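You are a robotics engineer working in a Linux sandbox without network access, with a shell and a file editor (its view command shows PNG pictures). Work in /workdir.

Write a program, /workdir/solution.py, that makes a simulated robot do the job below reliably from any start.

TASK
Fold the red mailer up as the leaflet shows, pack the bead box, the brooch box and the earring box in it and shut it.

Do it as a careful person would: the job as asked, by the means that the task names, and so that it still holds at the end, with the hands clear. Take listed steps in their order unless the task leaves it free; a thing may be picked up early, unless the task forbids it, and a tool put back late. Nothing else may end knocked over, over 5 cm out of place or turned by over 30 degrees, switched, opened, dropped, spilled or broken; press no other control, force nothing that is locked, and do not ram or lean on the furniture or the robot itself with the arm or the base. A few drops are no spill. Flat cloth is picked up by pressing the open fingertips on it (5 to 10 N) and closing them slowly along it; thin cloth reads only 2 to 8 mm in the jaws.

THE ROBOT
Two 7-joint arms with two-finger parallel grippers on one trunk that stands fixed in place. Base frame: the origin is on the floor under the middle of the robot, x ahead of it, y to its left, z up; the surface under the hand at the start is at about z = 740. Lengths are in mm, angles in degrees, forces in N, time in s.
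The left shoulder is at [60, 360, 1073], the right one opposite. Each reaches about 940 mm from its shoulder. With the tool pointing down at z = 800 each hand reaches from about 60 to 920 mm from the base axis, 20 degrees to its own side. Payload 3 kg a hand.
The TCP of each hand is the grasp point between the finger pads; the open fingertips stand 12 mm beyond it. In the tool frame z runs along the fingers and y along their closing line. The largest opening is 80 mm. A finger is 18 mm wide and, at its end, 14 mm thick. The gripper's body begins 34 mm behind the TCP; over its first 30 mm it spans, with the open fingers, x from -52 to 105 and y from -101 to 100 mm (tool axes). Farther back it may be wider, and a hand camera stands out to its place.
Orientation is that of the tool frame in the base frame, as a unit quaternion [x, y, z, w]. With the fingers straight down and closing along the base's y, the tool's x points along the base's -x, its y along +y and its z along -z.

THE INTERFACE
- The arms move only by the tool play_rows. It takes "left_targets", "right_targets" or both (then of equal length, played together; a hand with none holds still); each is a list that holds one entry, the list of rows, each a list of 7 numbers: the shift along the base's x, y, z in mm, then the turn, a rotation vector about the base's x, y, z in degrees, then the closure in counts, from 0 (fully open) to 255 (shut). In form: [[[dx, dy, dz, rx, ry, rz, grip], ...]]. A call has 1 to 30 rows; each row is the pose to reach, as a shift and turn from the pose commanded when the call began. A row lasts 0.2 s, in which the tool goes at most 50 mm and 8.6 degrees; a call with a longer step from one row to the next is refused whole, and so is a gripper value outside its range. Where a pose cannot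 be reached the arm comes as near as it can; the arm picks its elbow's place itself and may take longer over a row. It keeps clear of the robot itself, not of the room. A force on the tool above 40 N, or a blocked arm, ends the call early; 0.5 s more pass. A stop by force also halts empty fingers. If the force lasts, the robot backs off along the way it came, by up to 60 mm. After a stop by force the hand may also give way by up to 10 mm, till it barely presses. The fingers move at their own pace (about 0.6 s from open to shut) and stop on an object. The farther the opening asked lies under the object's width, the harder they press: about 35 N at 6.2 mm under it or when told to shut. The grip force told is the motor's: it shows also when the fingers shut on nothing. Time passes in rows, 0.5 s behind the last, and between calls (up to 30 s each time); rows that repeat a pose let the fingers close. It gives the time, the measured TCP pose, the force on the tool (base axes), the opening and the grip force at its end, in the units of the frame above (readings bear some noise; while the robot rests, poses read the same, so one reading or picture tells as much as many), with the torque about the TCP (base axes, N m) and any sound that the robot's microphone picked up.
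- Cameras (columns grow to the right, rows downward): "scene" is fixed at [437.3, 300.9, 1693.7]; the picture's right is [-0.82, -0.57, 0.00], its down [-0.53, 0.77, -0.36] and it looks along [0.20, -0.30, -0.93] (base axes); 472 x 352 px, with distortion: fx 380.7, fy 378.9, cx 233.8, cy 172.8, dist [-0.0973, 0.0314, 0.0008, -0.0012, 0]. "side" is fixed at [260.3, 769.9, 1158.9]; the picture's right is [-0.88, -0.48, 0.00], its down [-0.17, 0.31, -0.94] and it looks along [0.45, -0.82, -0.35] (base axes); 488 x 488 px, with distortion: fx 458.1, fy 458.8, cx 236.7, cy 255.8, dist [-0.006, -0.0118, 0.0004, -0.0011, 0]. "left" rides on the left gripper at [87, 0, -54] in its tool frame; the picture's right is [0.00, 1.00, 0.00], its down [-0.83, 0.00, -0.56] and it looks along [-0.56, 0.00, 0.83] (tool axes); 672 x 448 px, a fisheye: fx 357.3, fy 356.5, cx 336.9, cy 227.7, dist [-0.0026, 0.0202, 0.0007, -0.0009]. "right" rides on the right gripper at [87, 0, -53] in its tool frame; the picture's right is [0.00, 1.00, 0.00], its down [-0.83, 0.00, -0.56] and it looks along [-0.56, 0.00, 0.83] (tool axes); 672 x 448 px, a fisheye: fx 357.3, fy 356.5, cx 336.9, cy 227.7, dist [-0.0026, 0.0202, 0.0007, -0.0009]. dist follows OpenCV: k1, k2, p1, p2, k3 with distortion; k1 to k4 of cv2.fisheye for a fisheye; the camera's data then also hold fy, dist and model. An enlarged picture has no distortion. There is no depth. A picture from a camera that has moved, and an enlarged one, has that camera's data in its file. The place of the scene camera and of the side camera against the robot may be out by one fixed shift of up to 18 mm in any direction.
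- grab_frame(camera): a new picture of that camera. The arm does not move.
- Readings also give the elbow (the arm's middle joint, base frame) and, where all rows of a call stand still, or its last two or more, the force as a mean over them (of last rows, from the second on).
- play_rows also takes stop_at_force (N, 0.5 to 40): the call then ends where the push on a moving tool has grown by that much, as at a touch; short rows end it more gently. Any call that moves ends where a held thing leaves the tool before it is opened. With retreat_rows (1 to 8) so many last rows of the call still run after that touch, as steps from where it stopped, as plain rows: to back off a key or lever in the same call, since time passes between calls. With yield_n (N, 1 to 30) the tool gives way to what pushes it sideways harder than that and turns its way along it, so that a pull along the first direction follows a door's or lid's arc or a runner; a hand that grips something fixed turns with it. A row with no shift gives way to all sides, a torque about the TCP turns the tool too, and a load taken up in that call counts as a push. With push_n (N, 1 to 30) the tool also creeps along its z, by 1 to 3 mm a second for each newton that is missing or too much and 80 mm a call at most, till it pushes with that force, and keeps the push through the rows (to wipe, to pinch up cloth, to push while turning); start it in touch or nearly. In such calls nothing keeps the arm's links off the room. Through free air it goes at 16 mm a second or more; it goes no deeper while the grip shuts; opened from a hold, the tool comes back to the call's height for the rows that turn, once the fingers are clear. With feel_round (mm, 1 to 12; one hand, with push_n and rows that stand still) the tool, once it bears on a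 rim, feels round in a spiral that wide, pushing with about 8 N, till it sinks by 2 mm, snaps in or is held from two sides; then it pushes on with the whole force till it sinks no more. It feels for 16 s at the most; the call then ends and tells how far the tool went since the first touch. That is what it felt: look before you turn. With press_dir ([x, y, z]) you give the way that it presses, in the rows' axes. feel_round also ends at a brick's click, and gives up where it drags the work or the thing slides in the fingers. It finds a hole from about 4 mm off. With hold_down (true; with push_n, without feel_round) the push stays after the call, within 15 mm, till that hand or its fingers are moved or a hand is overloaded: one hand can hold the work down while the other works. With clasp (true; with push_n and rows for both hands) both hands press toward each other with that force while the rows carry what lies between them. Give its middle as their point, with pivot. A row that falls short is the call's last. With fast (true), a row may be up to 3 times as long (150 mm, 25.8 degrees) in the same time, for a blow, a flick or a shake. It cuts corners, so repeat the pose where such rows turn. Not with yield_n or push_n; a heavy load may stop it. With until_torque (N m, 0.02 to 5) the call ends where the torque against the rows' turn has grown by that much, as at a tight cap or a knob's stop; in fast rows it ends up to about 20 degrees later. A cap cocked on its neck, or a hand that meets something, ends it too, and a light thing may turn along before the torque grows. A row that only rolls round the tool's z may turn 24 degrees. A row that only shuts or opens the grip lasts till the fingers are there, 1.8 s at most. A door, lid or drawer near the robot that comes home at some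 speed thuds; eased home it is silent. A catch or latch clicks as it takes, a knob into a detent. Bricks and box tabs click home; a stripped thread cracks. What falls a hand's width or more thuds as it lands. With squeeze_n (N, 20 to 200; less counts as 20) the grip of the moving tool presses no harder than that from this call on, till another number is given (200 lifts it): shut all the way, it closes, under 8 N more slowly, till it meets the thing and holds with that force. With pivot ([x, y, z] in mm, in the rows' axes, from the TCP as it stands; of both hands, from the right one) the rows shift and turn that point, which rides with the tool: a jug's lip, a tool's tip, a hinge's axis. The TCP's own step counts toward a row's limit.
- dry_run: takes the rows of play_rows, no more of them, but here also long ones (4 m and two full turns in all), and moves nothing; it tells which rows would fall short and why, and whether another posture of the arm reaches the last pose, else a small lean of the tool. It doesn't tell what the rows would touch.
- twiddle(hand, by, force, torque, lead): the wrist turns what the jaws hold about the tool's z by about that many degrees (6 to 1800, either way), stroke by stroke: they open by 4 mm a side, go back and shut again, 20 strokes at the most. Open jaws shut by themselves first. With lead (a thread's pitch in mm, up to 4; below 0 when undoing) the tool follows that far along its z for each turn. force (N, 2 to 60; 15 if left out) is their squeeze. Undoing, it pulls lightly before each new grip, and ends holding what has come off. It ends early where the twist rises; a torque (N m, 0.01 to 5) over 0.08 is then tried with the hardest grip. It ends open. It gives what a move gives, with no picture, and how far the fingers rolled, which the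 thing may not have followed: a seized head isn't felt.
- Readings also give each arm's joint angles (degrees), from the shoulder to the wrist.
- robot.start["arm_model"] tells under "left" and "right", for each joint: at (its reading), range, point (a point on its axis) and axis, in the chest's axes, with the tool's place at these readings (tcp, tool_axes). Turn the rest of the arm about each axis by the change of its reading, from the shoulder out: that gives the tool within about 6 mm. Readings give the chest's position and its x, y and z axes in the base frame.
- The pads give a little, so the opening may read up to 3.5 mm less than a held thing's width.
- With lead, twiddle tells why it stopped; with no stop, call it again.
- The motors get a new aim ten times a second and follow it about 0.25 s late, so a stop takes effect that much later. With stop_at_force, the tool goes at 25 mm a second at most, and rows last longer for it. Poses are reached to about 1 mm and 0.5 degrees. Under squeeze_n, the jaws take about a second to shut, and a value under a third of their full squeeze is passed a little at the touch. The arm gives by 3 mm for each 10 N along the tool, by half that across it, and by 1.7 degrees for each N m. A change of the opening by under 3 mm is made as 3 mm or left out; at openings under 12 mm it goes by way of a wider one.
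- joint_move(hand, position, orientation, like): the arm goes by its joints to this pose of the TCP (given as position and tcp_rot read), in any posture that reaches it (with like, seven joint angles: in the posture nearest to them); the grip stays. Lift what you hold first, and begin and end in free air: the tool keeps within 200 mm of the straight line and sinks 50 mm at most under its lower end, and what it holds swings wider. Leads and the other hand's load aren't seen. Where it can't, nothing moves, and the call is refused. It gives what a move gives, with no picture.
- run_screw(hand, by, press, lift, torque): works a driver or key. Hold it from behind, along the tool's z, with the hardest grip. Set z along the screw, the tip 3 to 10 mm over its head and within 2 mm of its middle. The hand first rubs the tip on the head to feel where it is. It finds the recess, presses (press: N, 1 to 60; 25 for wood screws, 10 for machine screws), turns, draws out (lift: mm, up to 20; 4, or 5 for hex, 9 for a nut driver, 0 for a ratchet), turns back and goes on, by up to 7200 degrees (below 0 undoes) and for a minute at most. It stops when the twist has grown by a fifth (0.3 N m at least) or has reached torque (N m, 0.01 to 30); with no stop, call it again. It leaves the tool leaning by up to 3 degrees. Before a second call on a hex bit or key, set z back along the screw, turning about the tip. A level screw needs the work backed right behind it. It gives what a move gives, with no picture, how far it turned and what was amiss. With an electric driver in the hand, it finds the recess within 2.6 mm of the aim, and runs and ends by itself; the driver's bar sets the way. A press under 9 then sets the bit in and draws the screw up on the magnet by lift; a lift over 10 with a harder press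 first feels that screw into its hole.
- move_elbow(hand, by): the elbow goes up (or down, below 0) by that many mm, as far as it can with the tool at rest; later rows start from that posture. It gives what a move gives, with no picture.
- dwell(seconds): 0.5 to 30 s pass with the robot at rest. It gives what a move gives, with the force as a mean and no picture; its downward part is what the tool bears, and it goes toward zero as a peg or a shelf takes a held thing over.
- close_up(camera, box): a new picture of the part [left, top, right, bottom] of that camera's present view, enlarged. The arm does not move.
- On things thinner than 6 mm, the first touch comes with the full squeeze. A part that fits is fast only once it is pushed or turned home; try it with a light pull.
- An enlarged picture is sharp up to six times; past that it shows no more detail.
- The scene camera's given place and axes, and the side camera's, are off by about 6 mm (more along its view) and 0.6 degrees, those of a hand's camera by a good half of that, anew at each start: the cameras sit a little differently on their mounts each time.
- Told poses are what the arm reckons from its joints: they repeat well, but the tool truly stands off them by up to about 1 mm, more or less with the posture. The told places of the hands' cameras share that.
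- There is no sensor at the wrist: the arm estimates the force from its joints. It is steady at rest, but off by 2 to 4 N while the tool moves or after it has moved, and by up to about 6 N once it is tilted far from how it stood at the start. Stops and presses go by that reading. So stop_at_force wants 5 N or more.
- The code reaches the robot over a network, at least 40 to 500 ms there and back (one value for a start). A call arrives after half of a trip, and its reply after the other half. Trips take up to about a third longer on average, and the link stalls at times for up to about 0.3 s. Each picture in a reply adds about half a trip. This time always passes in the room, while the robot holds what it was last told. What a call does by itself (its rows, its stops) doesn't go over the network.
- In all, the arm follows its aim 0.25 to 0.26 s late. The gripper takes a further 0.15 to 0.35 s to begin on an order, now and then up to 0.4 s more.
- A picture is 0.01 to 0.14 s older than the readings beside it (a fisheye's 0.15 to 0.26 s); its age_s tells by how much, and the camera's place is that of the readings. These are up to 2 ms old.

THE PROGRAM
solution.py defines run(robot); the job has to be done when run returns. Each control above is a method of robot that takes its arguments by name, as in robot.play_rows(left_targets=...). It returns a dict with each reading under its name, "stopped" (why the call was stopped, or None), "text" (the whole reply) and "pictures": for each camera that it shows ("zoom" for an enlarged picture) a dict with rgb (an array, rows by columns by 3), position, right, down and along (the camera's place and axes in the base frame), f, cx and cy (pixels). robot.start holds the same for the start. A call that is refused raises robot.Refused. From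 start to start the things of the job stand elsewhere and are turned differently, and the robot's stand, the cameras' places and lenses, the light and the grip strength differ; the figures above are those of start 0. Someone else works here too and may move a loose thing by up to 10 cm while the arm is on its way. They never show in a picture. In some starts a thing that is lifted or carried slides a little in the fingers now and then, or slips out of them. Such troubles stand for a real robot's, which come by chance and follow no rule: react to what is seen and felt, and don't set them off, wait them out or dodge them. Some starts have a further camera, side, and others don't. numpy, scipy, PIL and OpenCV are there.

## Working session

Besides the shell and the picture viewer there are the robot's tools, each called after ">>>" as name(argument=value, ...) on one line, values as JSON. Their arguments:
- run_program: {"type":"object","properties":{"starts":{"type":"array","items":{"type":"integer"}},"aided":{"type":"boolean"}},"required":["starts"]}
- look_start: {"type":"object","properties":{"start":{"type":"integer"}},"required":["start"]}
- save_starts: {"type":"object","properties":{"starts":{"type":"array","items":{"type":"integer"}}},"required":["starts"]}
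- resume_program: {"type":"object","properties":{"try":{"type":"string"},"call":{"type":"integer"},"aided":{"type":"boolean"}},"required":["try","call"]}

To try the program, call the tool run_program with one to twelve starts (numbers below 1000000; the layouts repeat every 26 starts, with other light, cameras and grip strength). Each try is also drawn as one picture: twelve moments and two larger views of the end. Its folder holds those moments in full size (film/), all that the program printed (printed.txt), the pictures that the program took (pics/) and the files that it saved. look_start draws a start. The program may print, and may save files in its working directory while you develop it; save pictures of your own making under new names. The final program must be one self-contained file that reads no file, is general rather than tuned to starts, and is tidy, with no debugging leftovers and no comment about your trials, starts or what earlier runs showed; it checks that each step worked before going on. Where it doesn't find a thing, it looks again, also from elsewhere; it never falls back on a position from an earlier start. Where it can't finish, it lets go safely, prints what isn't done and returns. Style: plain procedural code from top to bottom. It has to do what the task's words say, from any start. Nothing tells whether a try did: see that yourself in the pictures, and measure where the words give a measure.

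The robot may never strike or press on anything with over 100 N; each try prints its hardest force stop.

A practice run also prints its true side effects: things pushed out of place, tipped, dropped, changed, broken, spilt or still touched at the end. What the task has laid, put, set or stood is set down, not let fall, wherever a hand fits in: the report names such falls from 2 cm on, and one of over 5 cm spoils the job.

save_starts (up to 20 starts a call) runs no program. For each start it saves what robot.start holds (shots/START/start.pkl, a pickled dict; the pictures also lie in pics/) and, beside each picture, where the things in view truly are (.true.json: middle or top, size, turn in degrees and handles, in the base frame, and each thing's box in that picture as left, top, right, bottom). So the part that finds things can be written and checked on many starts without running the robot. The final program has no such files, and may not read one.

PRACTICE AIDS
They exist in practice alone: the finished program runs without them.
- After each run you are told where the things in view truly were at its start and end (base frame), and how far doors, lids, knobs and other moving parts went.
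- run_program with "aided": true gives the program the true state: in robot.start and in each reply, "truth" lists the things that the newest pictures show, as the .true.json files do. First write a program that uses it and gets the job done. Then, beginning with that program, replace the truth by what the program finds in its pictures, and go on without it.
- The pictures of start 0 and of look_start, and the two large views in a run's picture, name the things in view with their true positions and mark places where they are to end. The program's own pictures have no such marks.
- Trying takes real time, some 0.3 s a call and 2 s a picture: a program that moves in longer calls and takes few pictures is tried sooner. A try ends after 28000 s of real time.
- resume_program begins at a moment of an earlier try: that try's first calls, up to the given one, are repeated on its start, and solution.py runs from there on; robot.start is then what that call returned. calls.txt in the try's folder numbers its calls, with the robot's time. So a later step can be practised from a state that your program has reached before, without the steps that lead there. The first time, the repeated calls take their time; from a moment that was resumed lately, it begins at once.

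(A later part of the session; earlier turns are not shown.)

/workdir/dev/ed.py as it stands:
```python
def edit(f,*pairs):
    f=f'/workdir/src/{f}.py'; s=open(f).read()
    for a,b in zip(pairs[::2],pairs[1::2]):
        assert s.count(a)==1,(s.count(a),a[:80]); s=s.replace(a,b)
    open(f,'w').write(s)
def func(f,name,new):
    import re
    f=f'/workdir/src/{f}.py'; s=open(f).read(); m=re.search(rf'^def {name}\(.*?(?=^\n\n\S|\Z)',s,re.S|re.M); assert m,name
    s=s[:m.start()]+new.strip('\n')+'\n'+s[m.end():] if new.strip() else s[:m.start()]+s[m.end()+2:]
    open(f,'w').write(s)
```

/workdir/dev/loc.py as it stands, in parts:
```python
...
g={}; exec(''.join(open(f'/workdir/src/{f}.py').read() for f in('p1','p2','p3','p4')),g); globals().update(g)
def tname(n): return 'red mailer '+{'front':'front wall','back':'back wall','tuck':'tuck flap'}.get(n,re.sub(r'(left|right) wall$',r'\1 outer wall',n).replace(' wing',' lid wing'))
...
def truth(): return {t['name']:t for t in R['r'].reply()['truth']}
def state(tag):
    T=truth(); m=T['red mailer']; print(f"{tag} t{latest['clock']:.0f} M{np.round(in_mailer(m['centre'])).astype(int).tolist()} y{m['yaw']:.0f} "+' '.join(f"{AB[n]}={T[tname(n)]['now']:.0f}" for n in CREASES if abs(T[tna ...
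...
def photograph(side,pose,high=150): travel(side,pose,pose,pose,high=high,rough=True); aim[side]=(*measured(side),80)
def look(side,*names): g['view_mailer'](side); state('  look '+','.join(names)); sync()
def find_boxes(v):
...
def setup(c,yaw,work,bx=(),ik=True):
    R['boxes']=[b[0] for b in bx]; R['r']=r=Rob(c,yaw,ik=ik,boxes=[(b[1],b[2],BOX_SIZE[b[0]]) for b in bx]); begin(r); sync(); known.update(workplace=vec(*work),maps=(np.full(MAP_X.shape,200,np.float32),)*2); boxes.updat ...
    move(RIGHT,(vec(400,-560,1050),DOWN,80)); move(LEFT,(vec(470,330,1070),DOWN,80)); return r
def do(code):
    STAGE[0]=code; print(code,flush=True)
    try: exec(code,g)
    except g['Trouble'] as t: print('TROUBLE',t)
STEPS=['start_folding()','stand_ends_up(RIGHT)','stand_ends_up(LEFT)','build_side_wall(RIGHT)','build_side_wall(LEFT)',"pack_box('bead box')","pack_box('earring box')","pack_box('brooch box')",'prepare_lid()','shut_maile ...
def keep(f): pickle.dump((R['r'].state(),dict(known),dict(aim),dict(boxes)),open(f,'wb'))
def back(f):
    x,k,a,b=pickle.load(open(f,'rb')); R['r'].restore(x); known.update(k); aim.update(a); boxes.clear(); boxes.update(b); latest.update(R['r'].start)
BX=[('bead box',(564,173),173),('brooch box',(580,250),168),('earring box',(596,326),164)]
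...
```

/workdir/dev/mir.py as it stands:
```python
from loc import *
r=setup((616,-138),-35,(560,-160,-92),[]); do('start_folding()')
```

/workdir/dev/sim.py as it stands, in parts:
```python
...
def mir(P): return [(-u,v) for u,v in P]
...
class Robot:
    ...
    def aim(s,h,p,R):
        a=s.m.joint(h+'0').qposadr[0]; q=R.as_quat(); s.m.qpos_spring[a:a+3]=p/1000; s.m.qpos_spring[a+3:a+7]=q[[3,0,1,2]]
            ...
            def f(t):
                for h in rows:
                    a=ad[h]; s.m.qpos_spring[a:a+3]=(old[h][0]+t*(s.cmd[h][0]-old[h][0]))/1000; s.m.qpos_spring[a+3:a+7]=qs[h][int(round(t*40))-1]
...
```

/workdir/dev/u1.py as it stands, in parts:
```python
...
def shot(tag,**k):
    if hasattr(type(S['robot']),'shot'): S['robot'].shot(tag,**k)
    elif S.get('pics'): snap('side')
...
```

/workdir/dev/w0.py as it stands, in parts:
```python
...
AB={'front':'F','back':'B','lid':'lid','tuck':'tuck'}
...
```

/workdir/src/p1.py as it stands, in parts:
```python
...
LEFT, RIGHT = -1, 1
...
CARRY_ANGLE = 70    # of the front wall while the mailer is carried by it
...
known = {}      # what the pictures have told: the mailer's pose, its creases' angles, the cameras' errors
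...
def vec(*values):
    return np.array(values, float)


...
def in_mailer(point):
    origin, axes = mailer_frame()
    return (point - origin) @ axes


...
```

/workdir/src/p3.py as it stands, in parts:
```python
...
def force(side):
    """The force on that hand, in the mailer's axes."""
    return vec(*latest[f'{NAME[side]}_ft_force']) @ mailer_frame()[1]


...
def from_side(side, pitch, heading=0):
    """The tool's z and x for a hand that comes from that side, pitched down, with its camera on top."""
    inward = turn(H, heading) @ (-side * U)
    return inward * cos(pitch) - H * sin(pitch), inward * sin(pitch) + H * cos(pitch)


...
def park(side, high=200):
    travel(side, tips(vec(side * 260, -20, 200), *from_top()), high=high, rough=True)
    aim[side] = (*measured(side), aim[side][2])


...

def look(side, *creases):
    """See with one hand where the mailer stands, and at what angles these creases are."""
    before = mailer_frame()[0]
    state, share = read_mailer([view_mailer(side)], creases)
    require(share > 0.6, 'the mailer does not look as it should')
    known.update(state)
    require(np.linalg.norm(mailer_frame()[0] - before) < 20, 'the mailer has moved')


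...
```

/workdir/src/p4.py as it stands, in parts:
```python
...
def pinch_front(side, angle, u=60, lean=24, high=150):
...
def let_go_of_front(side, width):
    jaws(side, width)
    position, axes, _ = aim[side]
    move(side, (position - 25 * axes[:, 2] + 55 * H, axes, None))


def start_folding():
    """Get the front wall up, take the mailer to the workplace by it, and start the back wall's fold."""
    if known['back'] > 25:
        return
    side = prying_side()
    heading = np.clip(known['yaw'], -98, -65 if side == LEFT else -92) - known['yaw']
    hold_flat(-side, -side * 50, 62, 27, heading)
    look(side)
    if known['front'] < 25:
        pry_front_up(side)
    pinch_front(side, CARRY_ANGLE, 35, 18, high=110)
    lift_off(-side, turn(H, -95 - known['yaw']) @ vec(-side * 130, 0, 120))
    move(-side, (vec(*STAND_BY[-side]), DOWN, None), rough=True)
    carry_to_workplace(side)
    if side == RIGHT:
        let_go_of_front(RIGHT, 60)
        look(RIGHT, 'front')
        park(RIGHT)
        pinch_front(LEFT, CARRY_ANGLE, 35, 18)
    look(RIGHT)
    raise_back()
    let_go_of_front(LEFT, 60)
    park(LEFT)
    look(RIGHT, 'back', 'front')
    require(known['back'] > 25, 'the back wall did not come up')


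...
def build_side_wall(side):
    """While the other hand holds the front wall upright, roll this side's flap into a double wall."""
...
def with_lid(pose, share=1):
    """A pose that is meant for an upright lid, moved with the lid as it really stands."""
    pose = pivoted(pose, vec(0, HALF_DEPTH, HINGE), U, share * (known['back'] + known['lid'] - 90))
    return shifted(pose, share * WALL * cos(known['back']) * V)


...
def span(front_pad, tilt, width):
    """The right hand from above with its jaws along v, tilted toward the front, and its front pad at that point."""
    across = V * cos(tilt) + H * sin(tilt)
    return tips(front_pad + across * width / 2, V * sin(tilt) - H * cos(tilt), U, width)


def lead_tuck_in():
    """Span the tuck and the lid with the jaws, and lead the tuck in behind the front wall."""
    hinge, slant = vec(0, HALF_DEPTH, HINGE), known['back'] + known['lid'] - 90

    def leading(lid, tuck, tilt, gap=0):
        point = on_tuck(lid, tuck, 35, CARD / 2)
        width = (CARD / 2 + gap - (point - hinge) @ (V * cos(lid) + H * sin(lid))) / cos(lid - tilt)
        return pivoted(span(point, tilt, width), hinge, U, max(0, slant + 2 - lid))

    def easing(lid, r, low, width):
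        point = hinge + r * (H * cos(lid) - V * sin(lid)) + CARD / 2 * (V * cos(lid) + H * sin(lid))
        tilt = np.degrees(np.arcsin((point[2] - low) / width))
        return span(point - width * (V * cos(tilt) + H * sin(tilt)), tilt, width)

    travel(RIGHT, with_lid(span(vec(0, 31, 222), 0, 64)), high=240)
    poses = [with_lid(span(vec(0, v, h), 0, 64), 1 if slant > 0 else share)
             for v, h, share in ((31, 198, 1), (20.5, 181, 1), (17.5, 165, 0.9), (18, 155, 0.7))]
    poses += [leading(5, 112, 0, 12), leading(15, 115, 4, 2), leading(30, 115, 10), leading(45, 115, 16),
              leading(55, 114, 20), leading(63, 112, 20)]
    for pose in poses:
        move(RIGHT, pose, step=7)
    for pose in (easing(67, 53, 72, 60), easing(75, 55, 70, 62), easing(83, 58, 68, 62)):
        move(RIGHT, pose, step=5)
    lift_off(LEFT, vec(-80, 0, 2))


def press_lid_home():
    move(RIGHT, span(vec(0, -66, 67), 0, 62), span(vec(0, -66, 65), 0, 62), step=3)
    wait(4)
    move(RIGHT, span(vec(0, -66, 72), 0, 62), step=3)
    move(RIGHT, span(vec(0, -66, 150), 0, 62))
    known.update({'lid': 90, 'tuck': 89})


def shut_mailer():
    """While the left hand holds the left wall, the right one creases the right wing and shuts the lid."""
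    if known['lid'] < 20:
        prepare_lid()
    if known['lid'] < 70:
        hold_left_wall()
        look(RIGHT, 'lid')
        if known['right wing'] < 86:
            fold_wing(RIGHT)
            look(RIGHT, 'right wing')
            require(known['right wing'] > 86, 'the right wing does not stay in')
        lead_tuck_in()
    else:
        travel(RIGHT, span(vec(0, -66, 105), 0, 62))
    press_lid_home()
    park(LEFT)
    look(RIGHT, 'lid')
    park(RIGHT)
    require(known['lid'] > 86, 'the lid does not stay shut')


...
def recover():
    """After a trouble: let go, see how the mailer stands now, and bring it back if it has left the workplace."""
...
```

```bash
cd /workdir/dev; sed -n 95,150p sim.py | cut -c1-250; cat > d1.py <<'EOF'
from loc import *
r=setup((593,-130),-87,(570,-180,-95),BX); back('st7.pkl'); state('start')
mv=g['move']
def m2(*a,**k):
    x=mv(*a,**k); f=sys._getframe(1); state(f.f_code.co_name+'<'+f.f_back.f_code.co_name+str(in_mailer(aim[a[0]][0]).round())); return x
g['move']=m2
do(STEPS[7]); do('look(LEFT)')
EOF
python d1.py | cut -c1-90
```

```text
                    for k in ii: m.jnt_stiffness[m.joint(s.names[k]).id]=3
        for i in range(d.ncon):
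            c=d.contact[i]; a,b=m.geom(c.geom1).name,m.geom(c.geom2).name
            if any(k in a+b for k in(' body',' blk',' cam',' rod',' wrist')):
                F=np.zeros(6); mujoco.mj_contactForce(m,d,i,F); k=a+'/'+b
                if F[0]>0.05: s.worst[k]=max(s.worst.get(k,0),round(F[0],1))
    def gap(s):
        Q=[CLOUD@s.d.body(h).xmat.reshape(3,3).T+s.d.body(h).xpos*1000 for h in('left','right')]
        d,j=cKDTree(Q[0]).query(Q[1],distance_upper_bound=40); i=d.argmin()
        return (d[i]/1000,CN[j[i]],CN[i]) if np.isfinite(d[i]) else (1,)
    def reply(s,stopped=None):
        m,d=s.m,s.d; r={'clock':round(d.time,1),'stopped':stopped,'pictures':{}}
        for h in s.cmd:
            b=d.body(h); r[h+'_position']=b.xpos*1000; r[h+'_tcp_rot']=b.xquat[[1,2,3,0]].copy(); r[h+'_ft_force']=s.force(h)
            r[h+'_grip_width']=float(d.joint(h+'f1').qpos[0]+d.joint(h+'f-1').qpos[0])*1000
        b=d.body('base'); R=b.xmat.reshape(3,3)
        r['truth']=[{'name':'red mailer','centre':b.xpos*1000,'yaw':np.degrees(np.arctan2(R[1,0],R[0,0])),'tilt':int(round(np.degrees(np.arccos(min(1,R[2,2])))))}]
        r['truth']+=[{'name':'red mailer '+n,'now':np.degrees(d.qpos[q]),'pivot':d.joint(n).xanchor*1000} for n,q in zip(s.names,s.hq)]
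        if s.worst: s.notes.append('hit '+str({k:float(v) for k,v in s.worst.items()})); s.worst={}
        r['text']='\n'.join(s.notes+([stopped] if stopped else [])) or 'clock'; s.notes=[]
        return r
    def play_rows(s,left_targets=None,right_targets=None,**kw):
        rows={h:A(v[0]) for h,v in(('left',left_targets),('right',right_targets)) if v}; c0=dict(s.cmd); stop=None; bad={}; near=(1,)
        for i in range(len(next(iter(rows.values())))):
            old=dict(s.cmd); dr={}
            for h,v in rows.items():
                if 'push_n' in kw: z=A(kw.get('press_dir',old[h][1].as_matrix()[:,2]),float); c0[h]=(c0[h][0]+z*np.clip(0.15*(kw['push_n']+s.force(h)@z),-3,3),c0[h][1])
                s.cmd[h]=(c0[h][0]+v[i,:3],Rot.from_rotvec(v[i,3:6],degrees=True)*c0[h][1]); s.wt[h]=80*(1-v[i,6]/255)
                dr[h]=(s.cmd[h][1]*old[h][1].inv()).as_rotvec()
                if np.linalg.norm(s.cmd[h][0]-old[h][0])>50.01 or np.linalg.norm(dr[h])>np.radians(24.1): raise Refused('long row')
                if s.ik:
                    s.q[h],e,er,pts=kin.ik(h,s.cmd[h][0],s.cmd[h][1].as_matrix(),s.q[h],10)
                    if e>3 or er>2 or pts[5][2]<800: bad[h]=(round(e),round(er),np.round(s.q[h]).astype(int).tolist(),int(pts[5][2]))
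            qs={h:(Rot.from_rotvec(np.outer(np.arange(1,41)/40,dr[h]))*old[h][1]).as_quat()[:,[3,0,1,2]] for h in rows}
            ad={h:s.m.joint(h+'0').qposadr[0] for h in rows}
            def f(t):
                for h in rows:
                    a=ad[h]; s.m.qpos_spring[a:a+3]=(old[h][0]+t*(s.cmd[h][0]-old[h][0]))/1000; s.m.qpos_spring[a+3:a+7]=qs[h][int(round(t*40))-1]
            s.run(0.2,f); near=min(near,s.gap()) if i%2==0 else near
            for h in s.cmd:
                if np.linalg.norm(s.force(h))>45: stop=f'force {h} row {i} {np.round(s.force(h))}'
            if stop:
                for h in s.cmd: s.cmd[h]=(s.d.body(h).xpos*1000,s.cmd[h][1]); s.aim(h,*s.cmd[h])
                break
        if bad: s.notes.append(f'IK {bad}')
        if near[0]<0.03: s.notes.append(f'hands near {near[0]*1000:.0f} {near[1:]}')
        s.run(0.5); return s.reply(stop)
    def dwell(s,seconds): s.run(seconds); return s.reply()
    def preset(s,d):
        for n,a in d.items():
            i=s.names.index(n); s.top[i]=np.radians(a); s.rest[i]=0.6*(a-4); s.law(); s.d.qpos[s.hq[i]]=s.m.qpos_spring[s.hq[i]]
        s.run(0.3); s.start=s.reply()
    def state(s): return copy.deepcopy((s.d.qpos,s.m.qpos_spring,s.m.jnt_stiffness,s.top,s.rest,s.locked,s.cmd,s.w,s.wt,s.q))
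    def restore(s,x):
        s.d.qpos[:],s.m.qpos_spring[:],s.m.jnt_stiffness[:],s.top,s.rest,s.locked,s.cmd,s.w,s.wt,s.q=copy.deepcopy(x); s.d.qvel[:]=0; s.run(0.1); s.start=s.reply()
    def shot(s,tag,views=((-50,28),),focus=(0,20,60),k=0.85,n=360):
start t4 M[1, 8, 1] y-90 F=86 B=84 Lfe=89 Lbe=89 Lo=90 Lt=90 Li=90 Rfe=89 Rbe=89 Ro=90 Rt=
pack_box('brooch box')
travel<photograph[-387. -121.  196.] t7 M[1, 8, 1] y-90 F=86 B=84 Lfe=89 Lbe=89 Lo=90 Lt=9
travel<photograph[-383. -103.   82.] t9 M[1, 8, 1] y-90 F=86 B=84 Lfe=89 Lbe=89 Lo=90 Lt=9
pick_up_box<pack_box[-382. -103.   44.] t10 M[1, 8, 1] y-90 F=86 B=84 Lfe=89 Lbe=89 Lo=90 
pick_up_box<pack_box[-382. -103.   12.] t18 M[0, 9, 1] y-90 F=86 B=84 Lfe=89 Lbe=89 Lo=90 
pick_up_box<pack_box[-382. -103.   16.] t19 M[0, 9, 1] y-90 F=86 B=84 Lfe=89 Lbe=89 Lo=90 
jaws<pick_up_box[-382. -103.   16.] t20 M[0, 9, 1] y-90 F=86 B=84 Lfe=89 Lbe=89 Lo=90 Lt=9
set_box_in<pack_box[-382. -103.   36.] t20 M[0, 9, 1] y-90 F=86 B=84 Lfe=89 Lbe=89 Lo=90 L
travel<set_box_in[-2. -4. 96.] t25 M[0, 9, 1] y-90 F=86 B=84 Lfe=89 Lbe=89 Lo=90 Lt=90 Li=
set_box_in<pack_box[-2. -4. 58.] t26 M[0, 9, 1] y-90 F=86 B=84 Lfe=89 Lbe=89 Lo=90 Lt=90 L
set_box_in<pack_box[-2. -4. 34.] t30 M[0, 9, 1] y-90 F=86 B=84 Lfe=89 Lbe=89 Lo=90 Lt=90 L
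jaws<set_box_in[-2. -4. 34.] t31 M[0, 9, 1] y-90 F=86 B=84 Lfe=89 Lbe=89 Lo=90 Lt=90 Li=90
set_box_in<pack_box[ -2.  -4. 112.] t32 M[0, 9, 1] y-89 F=86 B=84 Lfe=89 Lbe=89 Lo=90 Lt=9
travel<photograph[-22. -15. 177.] t34 M[0, 9, 1] y-89 F=86 B=84 Lfe=89 Lbe=89 Lo=90 Lt=90 
   [[-46.3, -2.3, 10.7], [-2.2, -5.0, 10.7], [42.9, -2.6, 10.7]]
look(LEFT)
travel<photograph[-136. -127.  277.] t38 M[0, 10, 1] y-89 F=86 B=84 Lfe=89 Lbe=89 Lo=90 Lt
  look  t38 M[0, 10, 1] y-89 F=86 B=84 Lfe=89 Lbe=89 Lo=90 Lt=90 Li=90 Rfe=89 Rbe=89 Ro=90
```

```bash
cd /workdir/dev; cat > d2.py <<'EOF'
from loc import *
import loc
r=setup((593,-130),-87,(570,-180,-95),BX); back('st9.pkl'); 
def state2(tag):
    T=truth(); m=T['red mailer']; print(f"{tag} M{np.round(in_mailer(m['centre'])).astype(int).tolist()} F{force(RIGHT).round()} "+' '.join(f"{AB[n]}={T[tname(n)]['now']:.0f}" for n in('front','back','lid','tuck','left wing','right wing')),flush=True)
mv=g['move']
def m2(*a,**k):
    x=mv(*a,**k); f=sys._getframe(1)
    if f.f_code.co_name in('lead_tuck_in','press_lid_home'): state2(str(in_mailer(aim[a[0]][0]).round())); r.shot('',views=((-20,12),))
    return x
g['move']=m2
lt=g['lead_tuck_in']
def l2(): keep('st_shut.pkl'); lt()
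g['lead_tuck_in']=l2
do(STEPS[9]); I=r.shots; I+=[I[0]*0]*(-len(I)%6); cv2.imwrite('/workdir/v/a.png',cv2.resize(np.vstack([np.hstack(I[i:i+6]) for i in range(0,len(I),6)]),None,fx=.7,fy=.7))
EOF
python d2.py | cut -c1-150; sed -n 20,42p ../runs/027_start9/log.txt | cut -c1-140;  sed -n 25,45p ../runs/026_start9/log.txt | cut -c1-140
```

```text
shut_mailer()
  look lid t16 M[0, 1, 1] y-89 F=87 B=85 tuck=42 Lfe=89 Lbe=89 Lo=90 Lt=91 Li=90 Lw=89 Rfe=89 Rbe=89 Ro=90 Rt=90 Ri=90
  look right wing t49 M[0, 0, 1] y-88 F=86 B=84 tuck=42 Lfe=89 Lbe=89 Lo=89 Lt=91 Li=89 Lw=89 Rfe=89 Rbe=89 Ro=90 Rt=90 Ri=90 Rw=90
[ -0.  79. 209.] M[0, 0, 1] F[0. 0. 0.] F=85 B=85 lid=2 tuck=44 Lw=89 Rw=90
[  0.  67. 193.] M[0, 0, 1] F[0. 0. 1.] F=85 B=91 lid=3 tuck=46 Lw=89 Rw=90
[ -0.  62. 177.] M[0, 0, 1] F[ 3. -1.  6.] F=85 B=91 lid=5 tuck=72 Lw=89 Rw=90
[ -0.  59. 167.] M[0, 0, 1] F[ 3. -3. 16.] F=85 B=89 lid=9 tuck=91 Lw=89 Rw=90
[ -0.  34. 161.] M[-1, 1, 1] F[ 5. -4. 15.] F=85 B=91 lid=16 tuck=104 Lw=89 Rw=90
[  0.  15. 152.] M[-1, 1, 1] F[ 5. -5. 10.] F=85 B=84 lid=36 tuck=97 Lw=89 Rw=90
[ -0.  -4. 138.] M[-1, 1, 1] F[ 5. -6.  8.] F=85 B=84 lid=51 tuck=92 Lw=89 Rw=90
[ -0. -17. 119.] M[-1, 2, 1] F[ 4. -7.  5.] F=85 B=84 lid=65 tuck=88 Lw=89 Rw=90
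[ -0. -23. 106.] M[-1, 2, 1] F[ 2. -9. 18.] F=83 B=83 lid=69 tuck=83 Lw=89 Rw=90
[ -0. -24.  94.] M[-1, 2, 1] F[  0. -13.   9.] F=91 B=83 lid=76 tuck=82 Lw=89 Rw=90
[ -0. -29.  91.] M[-1, 2, 1] F[ 2. -2.  3.] F=89 B=83 lid=76 tuck=72 Lw=89 Rw=90
[  0. -34.  87.] M[-1, 2, 1] F[ 2. -1.  3.] F=88 B=91 lid=73 tuck=65 Lw=89 Rw=90
[  0. -38.  82.] M[-1, 2, 1] F[1. 0. 4.] F=88 B=91 lid=81 tuck=54 Lw=89 Rw=90
[ -0. -35.  77.] M[-3, 4, 1] F[-6. -1. 10.] F=91 B=91 lid=86 tuck=49 Lw=89 Rw=90
[ -0. -35.  84.] M[-3, 3, 1] F[-1.  2.  3.] F=89 B=91 lid=82 tuck=54 Lw=89 Rw=90
[ -0. -35. 162.] M[-3, 2, 1] F[ 0. -0.  0.] F=89 B=91 lid=50 tuck=54 Lw=89 Rw=90
  look lid t84 M[-3, 2, 1] y-88 F=88 B=91 lid=50 tuck=54 Lfe=89 Lbe=89 Lo=90 Lt=90 Li=90 Lw=89 Rfe=89 Rbe=89 Ro=90 Rt=90 Ri=90 Rw=90
TROUBLE the lid does not stay shut
tuck bent t514 l:-46,23,170 F-1,-2,1 w3  M1,1,2 y-92 F=90 B=89 tuck=78
tuck rest t524 l:-95,9,210 F-1,-0,-2 w30  M1,0,2 y-92 F=90 B=90 tuck=43
wing t532 l:-79,22,128 F-5,1,-3 w0  M1,0,2 y-92 F=90 tuck=43 Lw=90
wing shut t537 l:-46,47,128 F-4,1,-3 w12  M1,0,2 y-92 F=90 B=90 tuck=43 Lw=164
wing rest t549 l:-149,38,128 F-0,-1,-3 w42  M-0,0,2 y-92 F=90 B=90 Lw=97
free t551 l:-150,38,128 F-1,-0,-3 w42 r:90,-121,85 F-2,1,-1 w30  M-0,0,1 y-92 F=90 tuck=43 Lw=97
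half t561 l:-260,-20,200 F0,-0,-1 w42 r:259,-20,200 F-2,-0,0 w30  M-0,-0,1 y-92 tuck=43 Lw=97
hold t573 l:-81,-0,73 F-4,-5,17 w54  M-0,-0,1 y-92 F=90 B=90 tuck=43 Lw=97
wing t583 r:79,23,128 F5,4,1 w0  M1,0,2 y-92 F=90 tuck=43 Lw=97 Rw=90
wing shut t588 r:45,47,128 F1,2,2 w13  M-0,1,2 y-92 B=90 tuck=43 Lw=98 Rw=163
wing rest t600 r:150,39,128 F0,3,-0 w42  M-0,1,1 y-92 F=90 B=90 Lw=97 Rw=95
k0 t610 r:-0,63,198 F-0,-1,2 w64  M-0,1,1 y-92 F=90 B=90 tuck=45 Lw=97 Rw=95
k1 t612 r:-0,52,182 F-1,0,3 w64  M-0,1,1 y-92 F=90 B=90 tuck=65 Lw=97 Rw=95
k2 t613 r:-1,49,167 F1,-1,4 w64  M-0,1,1 y-92 F=90 B=90 tuck=85 Lw=97 Rw=95
k3 t615 r:-1,50,157 F-0,-2,5 w64  M-0,1,1 y-92 F=90 B=90 tuck=103 Lw=97 Rw=95
k4 t616 r:-1,35,151 F-2,-0,3 w46  M-0,1,1 y-92 F=90 B=90 lid=8 tuck=110 Lw=97 Rw=95
k5 t618 r:-1,17,142 F-1,1,5 w37  M-0,1,1 y-91 F=90 B=91 lid=13 tuck=114 Lw=99 Rw=95
k6 t620 r:-1,-1,128 F-2,1,6 w36  M1,1,1 y-92 F=90 B=91 lid=27 tuck=114 Lw=99 Rw=95
k7 t622 r:-1,-13,110 F-2,-1,7 w38  M1,1,1 y-92 F=90 B=91 lid=42 tuck=116 Lw=99 Rw=95
k8 t624 r:-1,-19,97 F-1,-1,6 w42  M1,1,1 y-92 F=90 B=91 lid=53 tuck=113 Lw=97 Rw=95
k9 t626 r:-1,-20,84 F-2,-1,2 w48  M1,1,1 y-92 F=90 B=90 lid=63 tuck=110 Lw=97 Rw=95
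in t628 r:-0,-25,81 F-1,1,2 w60  M1,1,1 y-92 F=89 B=91 lid=64 tuck=106 Lw=97 Rw=95
in t629 r:-1,-31,76 F-2,3,2 w60  M1,1,1 y-92 F=89 B=91 lid=73 tuck=102 Lw=97 Rw=95
k0 t544 r:1,62,198 F-3,-0,1 w64  M-0,1,1 y-92 F=90 B=90 tuck=45 Lw=98 Rw=103
k1 t545 r:-0,51,181 F0,-0,4 w64  M-0,1,1 y-92 F=90 B=90 tuck=66 Lw=98 Rw=103
k2 t547 r:-0,48,167 F-2,0,6 w65  M-0,1,1 y-92 F=90 B=90 tuck=85 Lw=98 Rw=103
k3 t548 r:-0,49,158 F-1,-1,7 w65  M-0,1,1 y-92 F=90 B=90 tuck=101 Lw=98 Rw=103
k4 t550 r:-0,34,151 F0,1,4 w47  M-0,1,1 y-92 F=90 B=90 lid=8 tuck=108 Lw=98 Rw=103
k5 t552 r:-1,17,142 F-1,1,3 w36  M-0,1,1 y-92 F=90 B=91 lid=13 tuck=113 Lw=100 Rw=103
  ! 554.1 stopped in row 4 (right hand): the held thing left the tool; the commanded pose is now the measured one
k6 t554 r:-0,-0,129 F-1,1,1 w36  M1,0,1 y-92 F=90 B=91 lid=26 tuck=114 Lw=98 Rw=103
k7 t556 r:-1,-13,109 F-1,1,7 w39  M1,1,1 y-92 F=90 lid=43 tuck=114 Lw=98 Rw=102
k8 t558 r:-1,-18,95 F-2,0,5 w41  M1,3,1 y-92 F=90 lid=54 tuck=110 Lw=98 Rw=102
k9 t560 r:-1,-19,83 F-3,-1,5 w47  M1,4,1 y-91 F=89 lid=63 tuck=107 Lw=98 Rw=102
in t562 r:-0,-25,79 F-2,1,3 w60  M1,4,1 y-92 F=89 lid=67 tuck=105 Lw=98 Rw=102
in t563 r:-0,-32,75 F-2,2,2 w60  M1,0,1 y-93 F=89 lid=75 tuck=102 Lw=98 Rw=102
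in t564 r:-1,-37,70 F-2,3,3 w64  M1,-3,1 y-94 F=89 lid=82 tuck=97 Lw=98 Rw=102
down t569 r:-1,-35,68 F-1,0,4 w63  M1,0,1 y-94 F=89 B=91 lid=88 tuck=92 Lw=98 Rw=102
down t570 r:-1,-35,65 F-2,-1,5 w63  M1,0,1 y-94 F=89 B=91 lid=90 tuck=89 Lw=98 Rw=102
eased t576 l:-159,3,84 F-0,-2,-2 w55 r:0,-35,71 F-1,-0,-1 w63  M1,0,2 y-94 F=89 B=91 lid=91 tuck=89 Lw=98 Rw=102
shut t581 l:-159,3,84 F-0,-1,-2 w55 r:-0,-35,149 F-1,1,-1 w63  M1,0,2 y-94 F=89 lid=91 tuck=89 Lw=98 Rw=102
end t590 l:-259,-28,208 F1,-1,-1 w55 r:259,-11,200 F-2,0,1 w63  M-0,0,2 y-94 Lw=98 Rw=102
```

View /workdir/v/a.png

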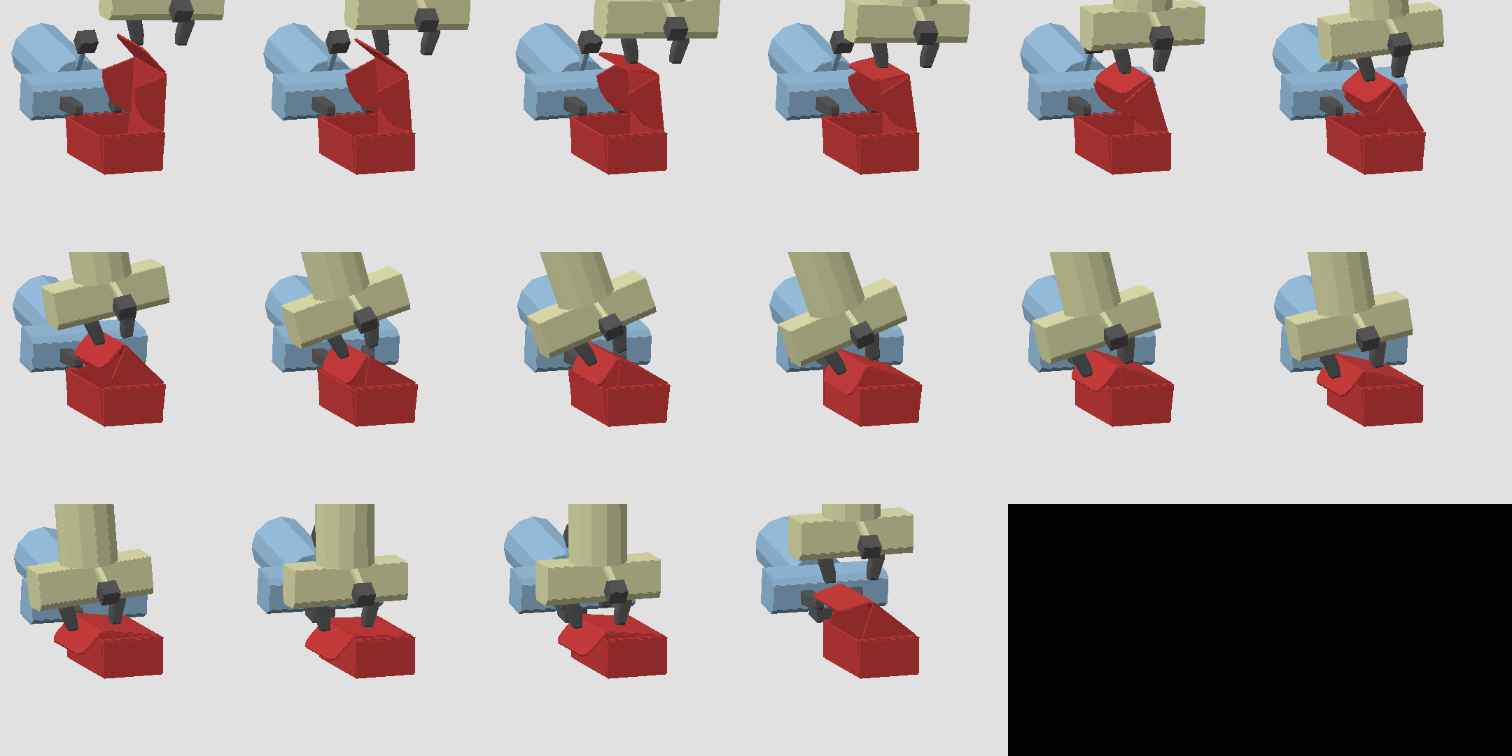

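```bash
cd /workdir/dev; cp st10.pkl st_failed.pkl; python - <<'EOF'
from ed import *
edit('p4','''    poses = [with_lid(span(vec(0, v, h), 0, 64), 1 if slant > 0 else share)
             for v, h, share in ((31, 198, 1), (20.5, 181, 1), (17.5, 165, 0.9), (18, 155, 0.7))]
''','''    poses = [with_lid(span(vec(0, v, h), 0, 64), 1 if slant > 0 else share)
             for v, h, share in ((30, 198, 1), (18.5, 181, 0.4), (15.5, 165, 0), (16, 154, 0))]
''','''        let_go_of_front(RIGHT, 60)
        look(RIGHT, 'front')
        park(RIGHT)
        pinch_front(LEFT, CARRY_ANGLE, 35, 18)
''','''        let_go_of_front(RIGHT, 80)
        look(RIGHT, 'front', slack=50)
        return start_folding()
''','''heading)
    look(side)
''','''heading)
    look(side, slack=15)
''','''0, 28)
    look(side)
''','''0, 28)
    look(side, slack=15)
''','''        look(RIGHT, 'lid')
        if known['right wing']''','''        look(RIGHT, 'lid', slack=12)
        if known['right wing']''',
'''    let_go_of_front(LEFT, 60)
''','''    let_go_of_front(LEFT, 80)
''')
edit('p3','def look(side, *creases):','def look(side, *creases, slack=30):',"before) < 20, 'the mailer has moved'","before) < slack, 'the mailer has moved'")
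EOF
sed -i 's/def look(side,\*names):/def look(side,*names,**k):/' loc.py
cat > d3.py <<'EOF'
from loc import *
r=setup((593,-130),-87,(570,-180,-95),BX)
def state2(tag):
    T=truth(); m=T['red mailer']; print(f"{tag} M{np.round(in_mailer(m['centre'])).astype(int).tolist()} F{force(RIGHT).round()} "+' '.join(f"{AB[n]}={T[tname(n)]['now']:.0f}" for n in('front','back','lid','tuck','left wing','right wing')),flush=True)
mv=g['move']
def m2(*a,**k):
    x=mv(*a,**k); f=sys._getframe(1)
    if f.f_code.co_name in('lead_tuck_in','press_lid_home'): state2(str(in_mailer(aim[a[0]][0]).round()))
    return x
g['move']=m2
back('st_shut.pkl'); do('lead_tuck_in(); press_lid_home()')
back('st_failed.pkl'); do('recover(); shut_mailer()')
EOF
python d3.py > d3.out 2>&1 & 
cat >> mir.py <<'EOF'
EOF
python mir.py | cut -c1-150; cat > d4.py <<'EOF'
from loc import *
r=setup((593,-130),-87,(570,-180,-95),BX); back('st3.pkl')
# a first roll that does not lock
run0=r.run; r.locked={'right':[]}; 
try: do('build_side_wall(RIGHT)')
except Exception as e: print(repr(e))
r.locked={}; do('recover(); build_side_wall(RIGHT)')
EOF
python d4.py | grep -v "hands near" | cut -c1-150; wait; cut -c1-150 d3.out
```

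```text
start_folding()
  look  t14 M[0, 0, 1] y-35 
  look front t54 M[1, 25, 1] y-92 F=37
  look  t64 M[0, 0, 1] y-92 F=37
  look  t81 M[0, 1, 1] y-92 F=69
  look back,front t124 M[0, 12, 1] y-93 F=48 B=42
build_side_wall(RIGHT)
  look  t10 M[-543, -19, 54] y-166 F=50 B=50 Lfe=77 Lbe=75 Ro=90 Rt=90 Ri=90
   ! pinch_front build_side_wall hit {'front wall/left body': 5.6}
   ! jaws pinch_front hit {'front wall/left body': 3.8}
TROUBLE the front wall is not in the jaws
recover(); build_side_wall(RIGHT)
   ! jaws back_off click right hit {'front wall/left body': 3.7}
   ! back_off recover hit {'front wall/left body': 3.3}
   ! travel back_off hit {'front wall/left body': 3.0}
   ! jaws back_off hit {'front wall/left body': 2.7}
   ! back_off recover hit {'front wall/left body': 1.4}
   ! travel pinch_front hit {'front wall/left body': 4.9}
   ! pinch_front recover hit {'front wall/left body': 3.3}
   ! jaws pinch_front hit {'front wall/left body': 0.4}
TROUBLE the front wall is not in the jaws
lead_tuck_in(); press_lid_home()
[ -0.  78. 209.] M[0, 0, 1] F[-0.  0.  0.] F=85 B=85 lid=2 tuck=44 Lw=89 Rw=90
[ -0.  56. 193.] M[0, 0, 1] F[ 1. -0.  2.] F=85 B=91 lid=4 tuck=54 Lw=89 Rw=90
[  0.  48. 177.] M[0, 0, 1] F[ 3. -1.  5.] F=85 B=91 lid=7 tuck=78 Lw=89 Rw=90
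[  0.  48. 166.] M[0, 0, 1] F[ 5. -2.  9.] F=85 B=91 lid=7 tuck=100 Lw=89 Rw=90
[ -0.  34. 161.] M[-1, 0, 1] F[ 5. -2.  9.] F=85 B=91 lid=11 tuck=108 Lw=89 Rw=90
[  0.  15. 152.] M[-1, 1, 1] F[ 5. -3.  9.] F=85 B=91 lid=20 tuck=113 Lw=89 Rw=90
[ -0.  -4. 138.] M[-1, 1, 1] F[ 5. -4.  7.] F=85 B=91 lid=35 tuck=113 Lw=89 Rw=90
[ -0. -17. 119.] M[-1, 1, 1] F[ 4. -4.  4.] F=85 B=85 lid=58 tuck=100 Lw=89 Rw=90
[ -0. -23. 106.] M[-1, 1, 1] F[ 4. -4.  3.] F=85 B=84 lid=67 tuck=97 Lw=89 Rw=90
[ -0. -24.  94.] M[-1, 1, 1] F[ 4. -4.  3.] F=85 B=84 lid=75 tuck=94 Lw=89 Rw=90
[ -0. -29.  91.] M[-1, 1, 1] F[-1.  1.  4.] F=84 B=89 lid=67 tuck=98 Lw=89 Rw=90
[  0. -34.  87.] M[-1, 1, 1] F[-0.  2.  4.] F=84 B=91 lid=72 tuck=99 Lw=89 Rw=90
[  0. -38.  82.] M[-1, 1, 1] F[ 1. -0.  2.] F=84 B=91 lid=81 tuck=95 Lw=89 Rw=90
[ -0. -35.  77.] M[-1, 3, 1] F[-3. -1.  3.] F=84 B=91 lid=89 tuck=89 Lw=89 Rw=90
[ -0. -35.  84.] M[-1, 3, 1] F[-0.  0.  0.] F=84 B=91 lid=89 tuck=90 Lw=89 Rw=90
[ -0. -35. 162.] M[-1, 3, 1] F[-0.  0.  0.] F=84 B=91 lid=89 tuck=90 Lw=89 Rw=90
recover(); shut_mailer()
  look lid t51 M[0, 0, 1] y-88 F=87 B=90 lid=50 tuck=54 Lfe=89 Lbe=89 Lo=90 Lt=91 Li=90 Lw=89 Rfe=89 Rbe=89 Ro=90 Rt=90 Ri=90 Rw=90
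   ! m2 travel IK {'right': (51, 13, [33, 15, 3, 156, 39, -31, -98], 987)}
   ! m2 lead_tuck_in IK {'right': (39, 10, [57, 22, -25, 154, 27, -31, -83], 970)}
[ -0. -54. 165.] M[0, 0, 1] F[-0.  0. -0.] F=86 B=89 lid=50 tuck=54 Lw=89 Rw=90
   ! m2 lead_tuck_in IK {'right': (39, 10, [67, 29, -37, 153, 18, -31, -70], 954)}
[ -0. -48. 145.] M[0, 0, 1] F[ 0. -1.  0.] F=86 B=88 lid=57 tuck=61 Lw=89 Rw=90
   ! m2 lead_tuck_in IK {'right': (38, 10, [71, 35, -43, 151, 10, -31, -61], 946)}
[ -0. -38. 133.] M[0, 0, 1] F[ 1. -2.  1.] F=86 B=84 lid=62 tuck=76 Lw=89 Rw=90
   ! m2 lead_tuck_in IK {'right': (37, 10, [71, 38, -45, 150, 7, -31, -56], 942)}
[ -0. -29. 126.] M[0, 0, 1] F[ 2. -4.  2.] F=86 B=84 lid=62 tuck=91 Lw=89 Rw=90
   ! m2 lead_tuck_in IK {'right': (26, 7, [70, 38, -45, 149, 4, -31, -55], 944)}
[ -0. -31. 117.] M[0, 0, 1] F[ 3. -5.  2.] F=86 B=84 lid=63 tuck=95 Lw=89 Rw=90
[ -0. -31. 112.] M[0, 1, 1] F[ 3. -5.  2.] F=86 B=83 lid=63 tuck=98 Lw=89 Rw=90
[  0. -28. 111.] M[0, 1, 1] F[ 3. -5.  2.] F=86 B=83 lid=63 tuck=98 Lw=89 Rw=90
[ -0. -23. 110.] M[0, 1, 1] F[ 3. -5.  2.] F=86 B=83 lid=63 tuck=98 Lw=89 Rw=90
[ -0. -23. 106.] M[0, 1, 1] F[ 3. -5.  2.] F=86 B=83 lid=66 tuck=97 Lw=89 Rw=90
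[ -0. -24.  94.] M[-1, 1, 1] F[ 3. -4.  2.] F=86 B=83 lid=73 tuck=94 Lw=89 Rw=90
[  0. -29.  91.] M[0, 1, 1] F[-0.  1.  4.] F=84 B=84 lid=74 tuck=91 Lw=89 Rw=90
[ -0. -34.  87.] M[0, 1, 1] F[-0.  0.  1.] F=84 B=86 lid=80 tuck=92 Lw=89 Rw=90
[ -0. -38.  82.] M[-1, 1, 1] F[ 1. -0.  1.] F=84 B=89 lid=84 tuck=92 Lw=89 Rw=90
[ -0. -35.  77.] M[-1, 2, 1] F[-3. -0.  3.] F=84 B=87 lid=92 tuck=86 Lw=89 Rw=90
[ -0. -35.  84.] M[0, 3, 1] F[-0.  0.  0.] F=84 B=90 lid=90 tuck=89 Lw=89 Rw=90
[ -0. -35. 162.] M[0, 3, 1] F[-0.  0.  0.] F=84 B=90 lid=89 tuck=89 Lw=89 Rw=90
  look lid t85 M[0, 3, 1] y-87 F=84 B=91 lid=89 tuck=89 Lfe=89 Lbe=89 Lo=90 Lt=90 Li=90 Lw=89 Rfe=89 Rbe=89 Ro=90 Rt=90 Ri=90 Rw=90
```

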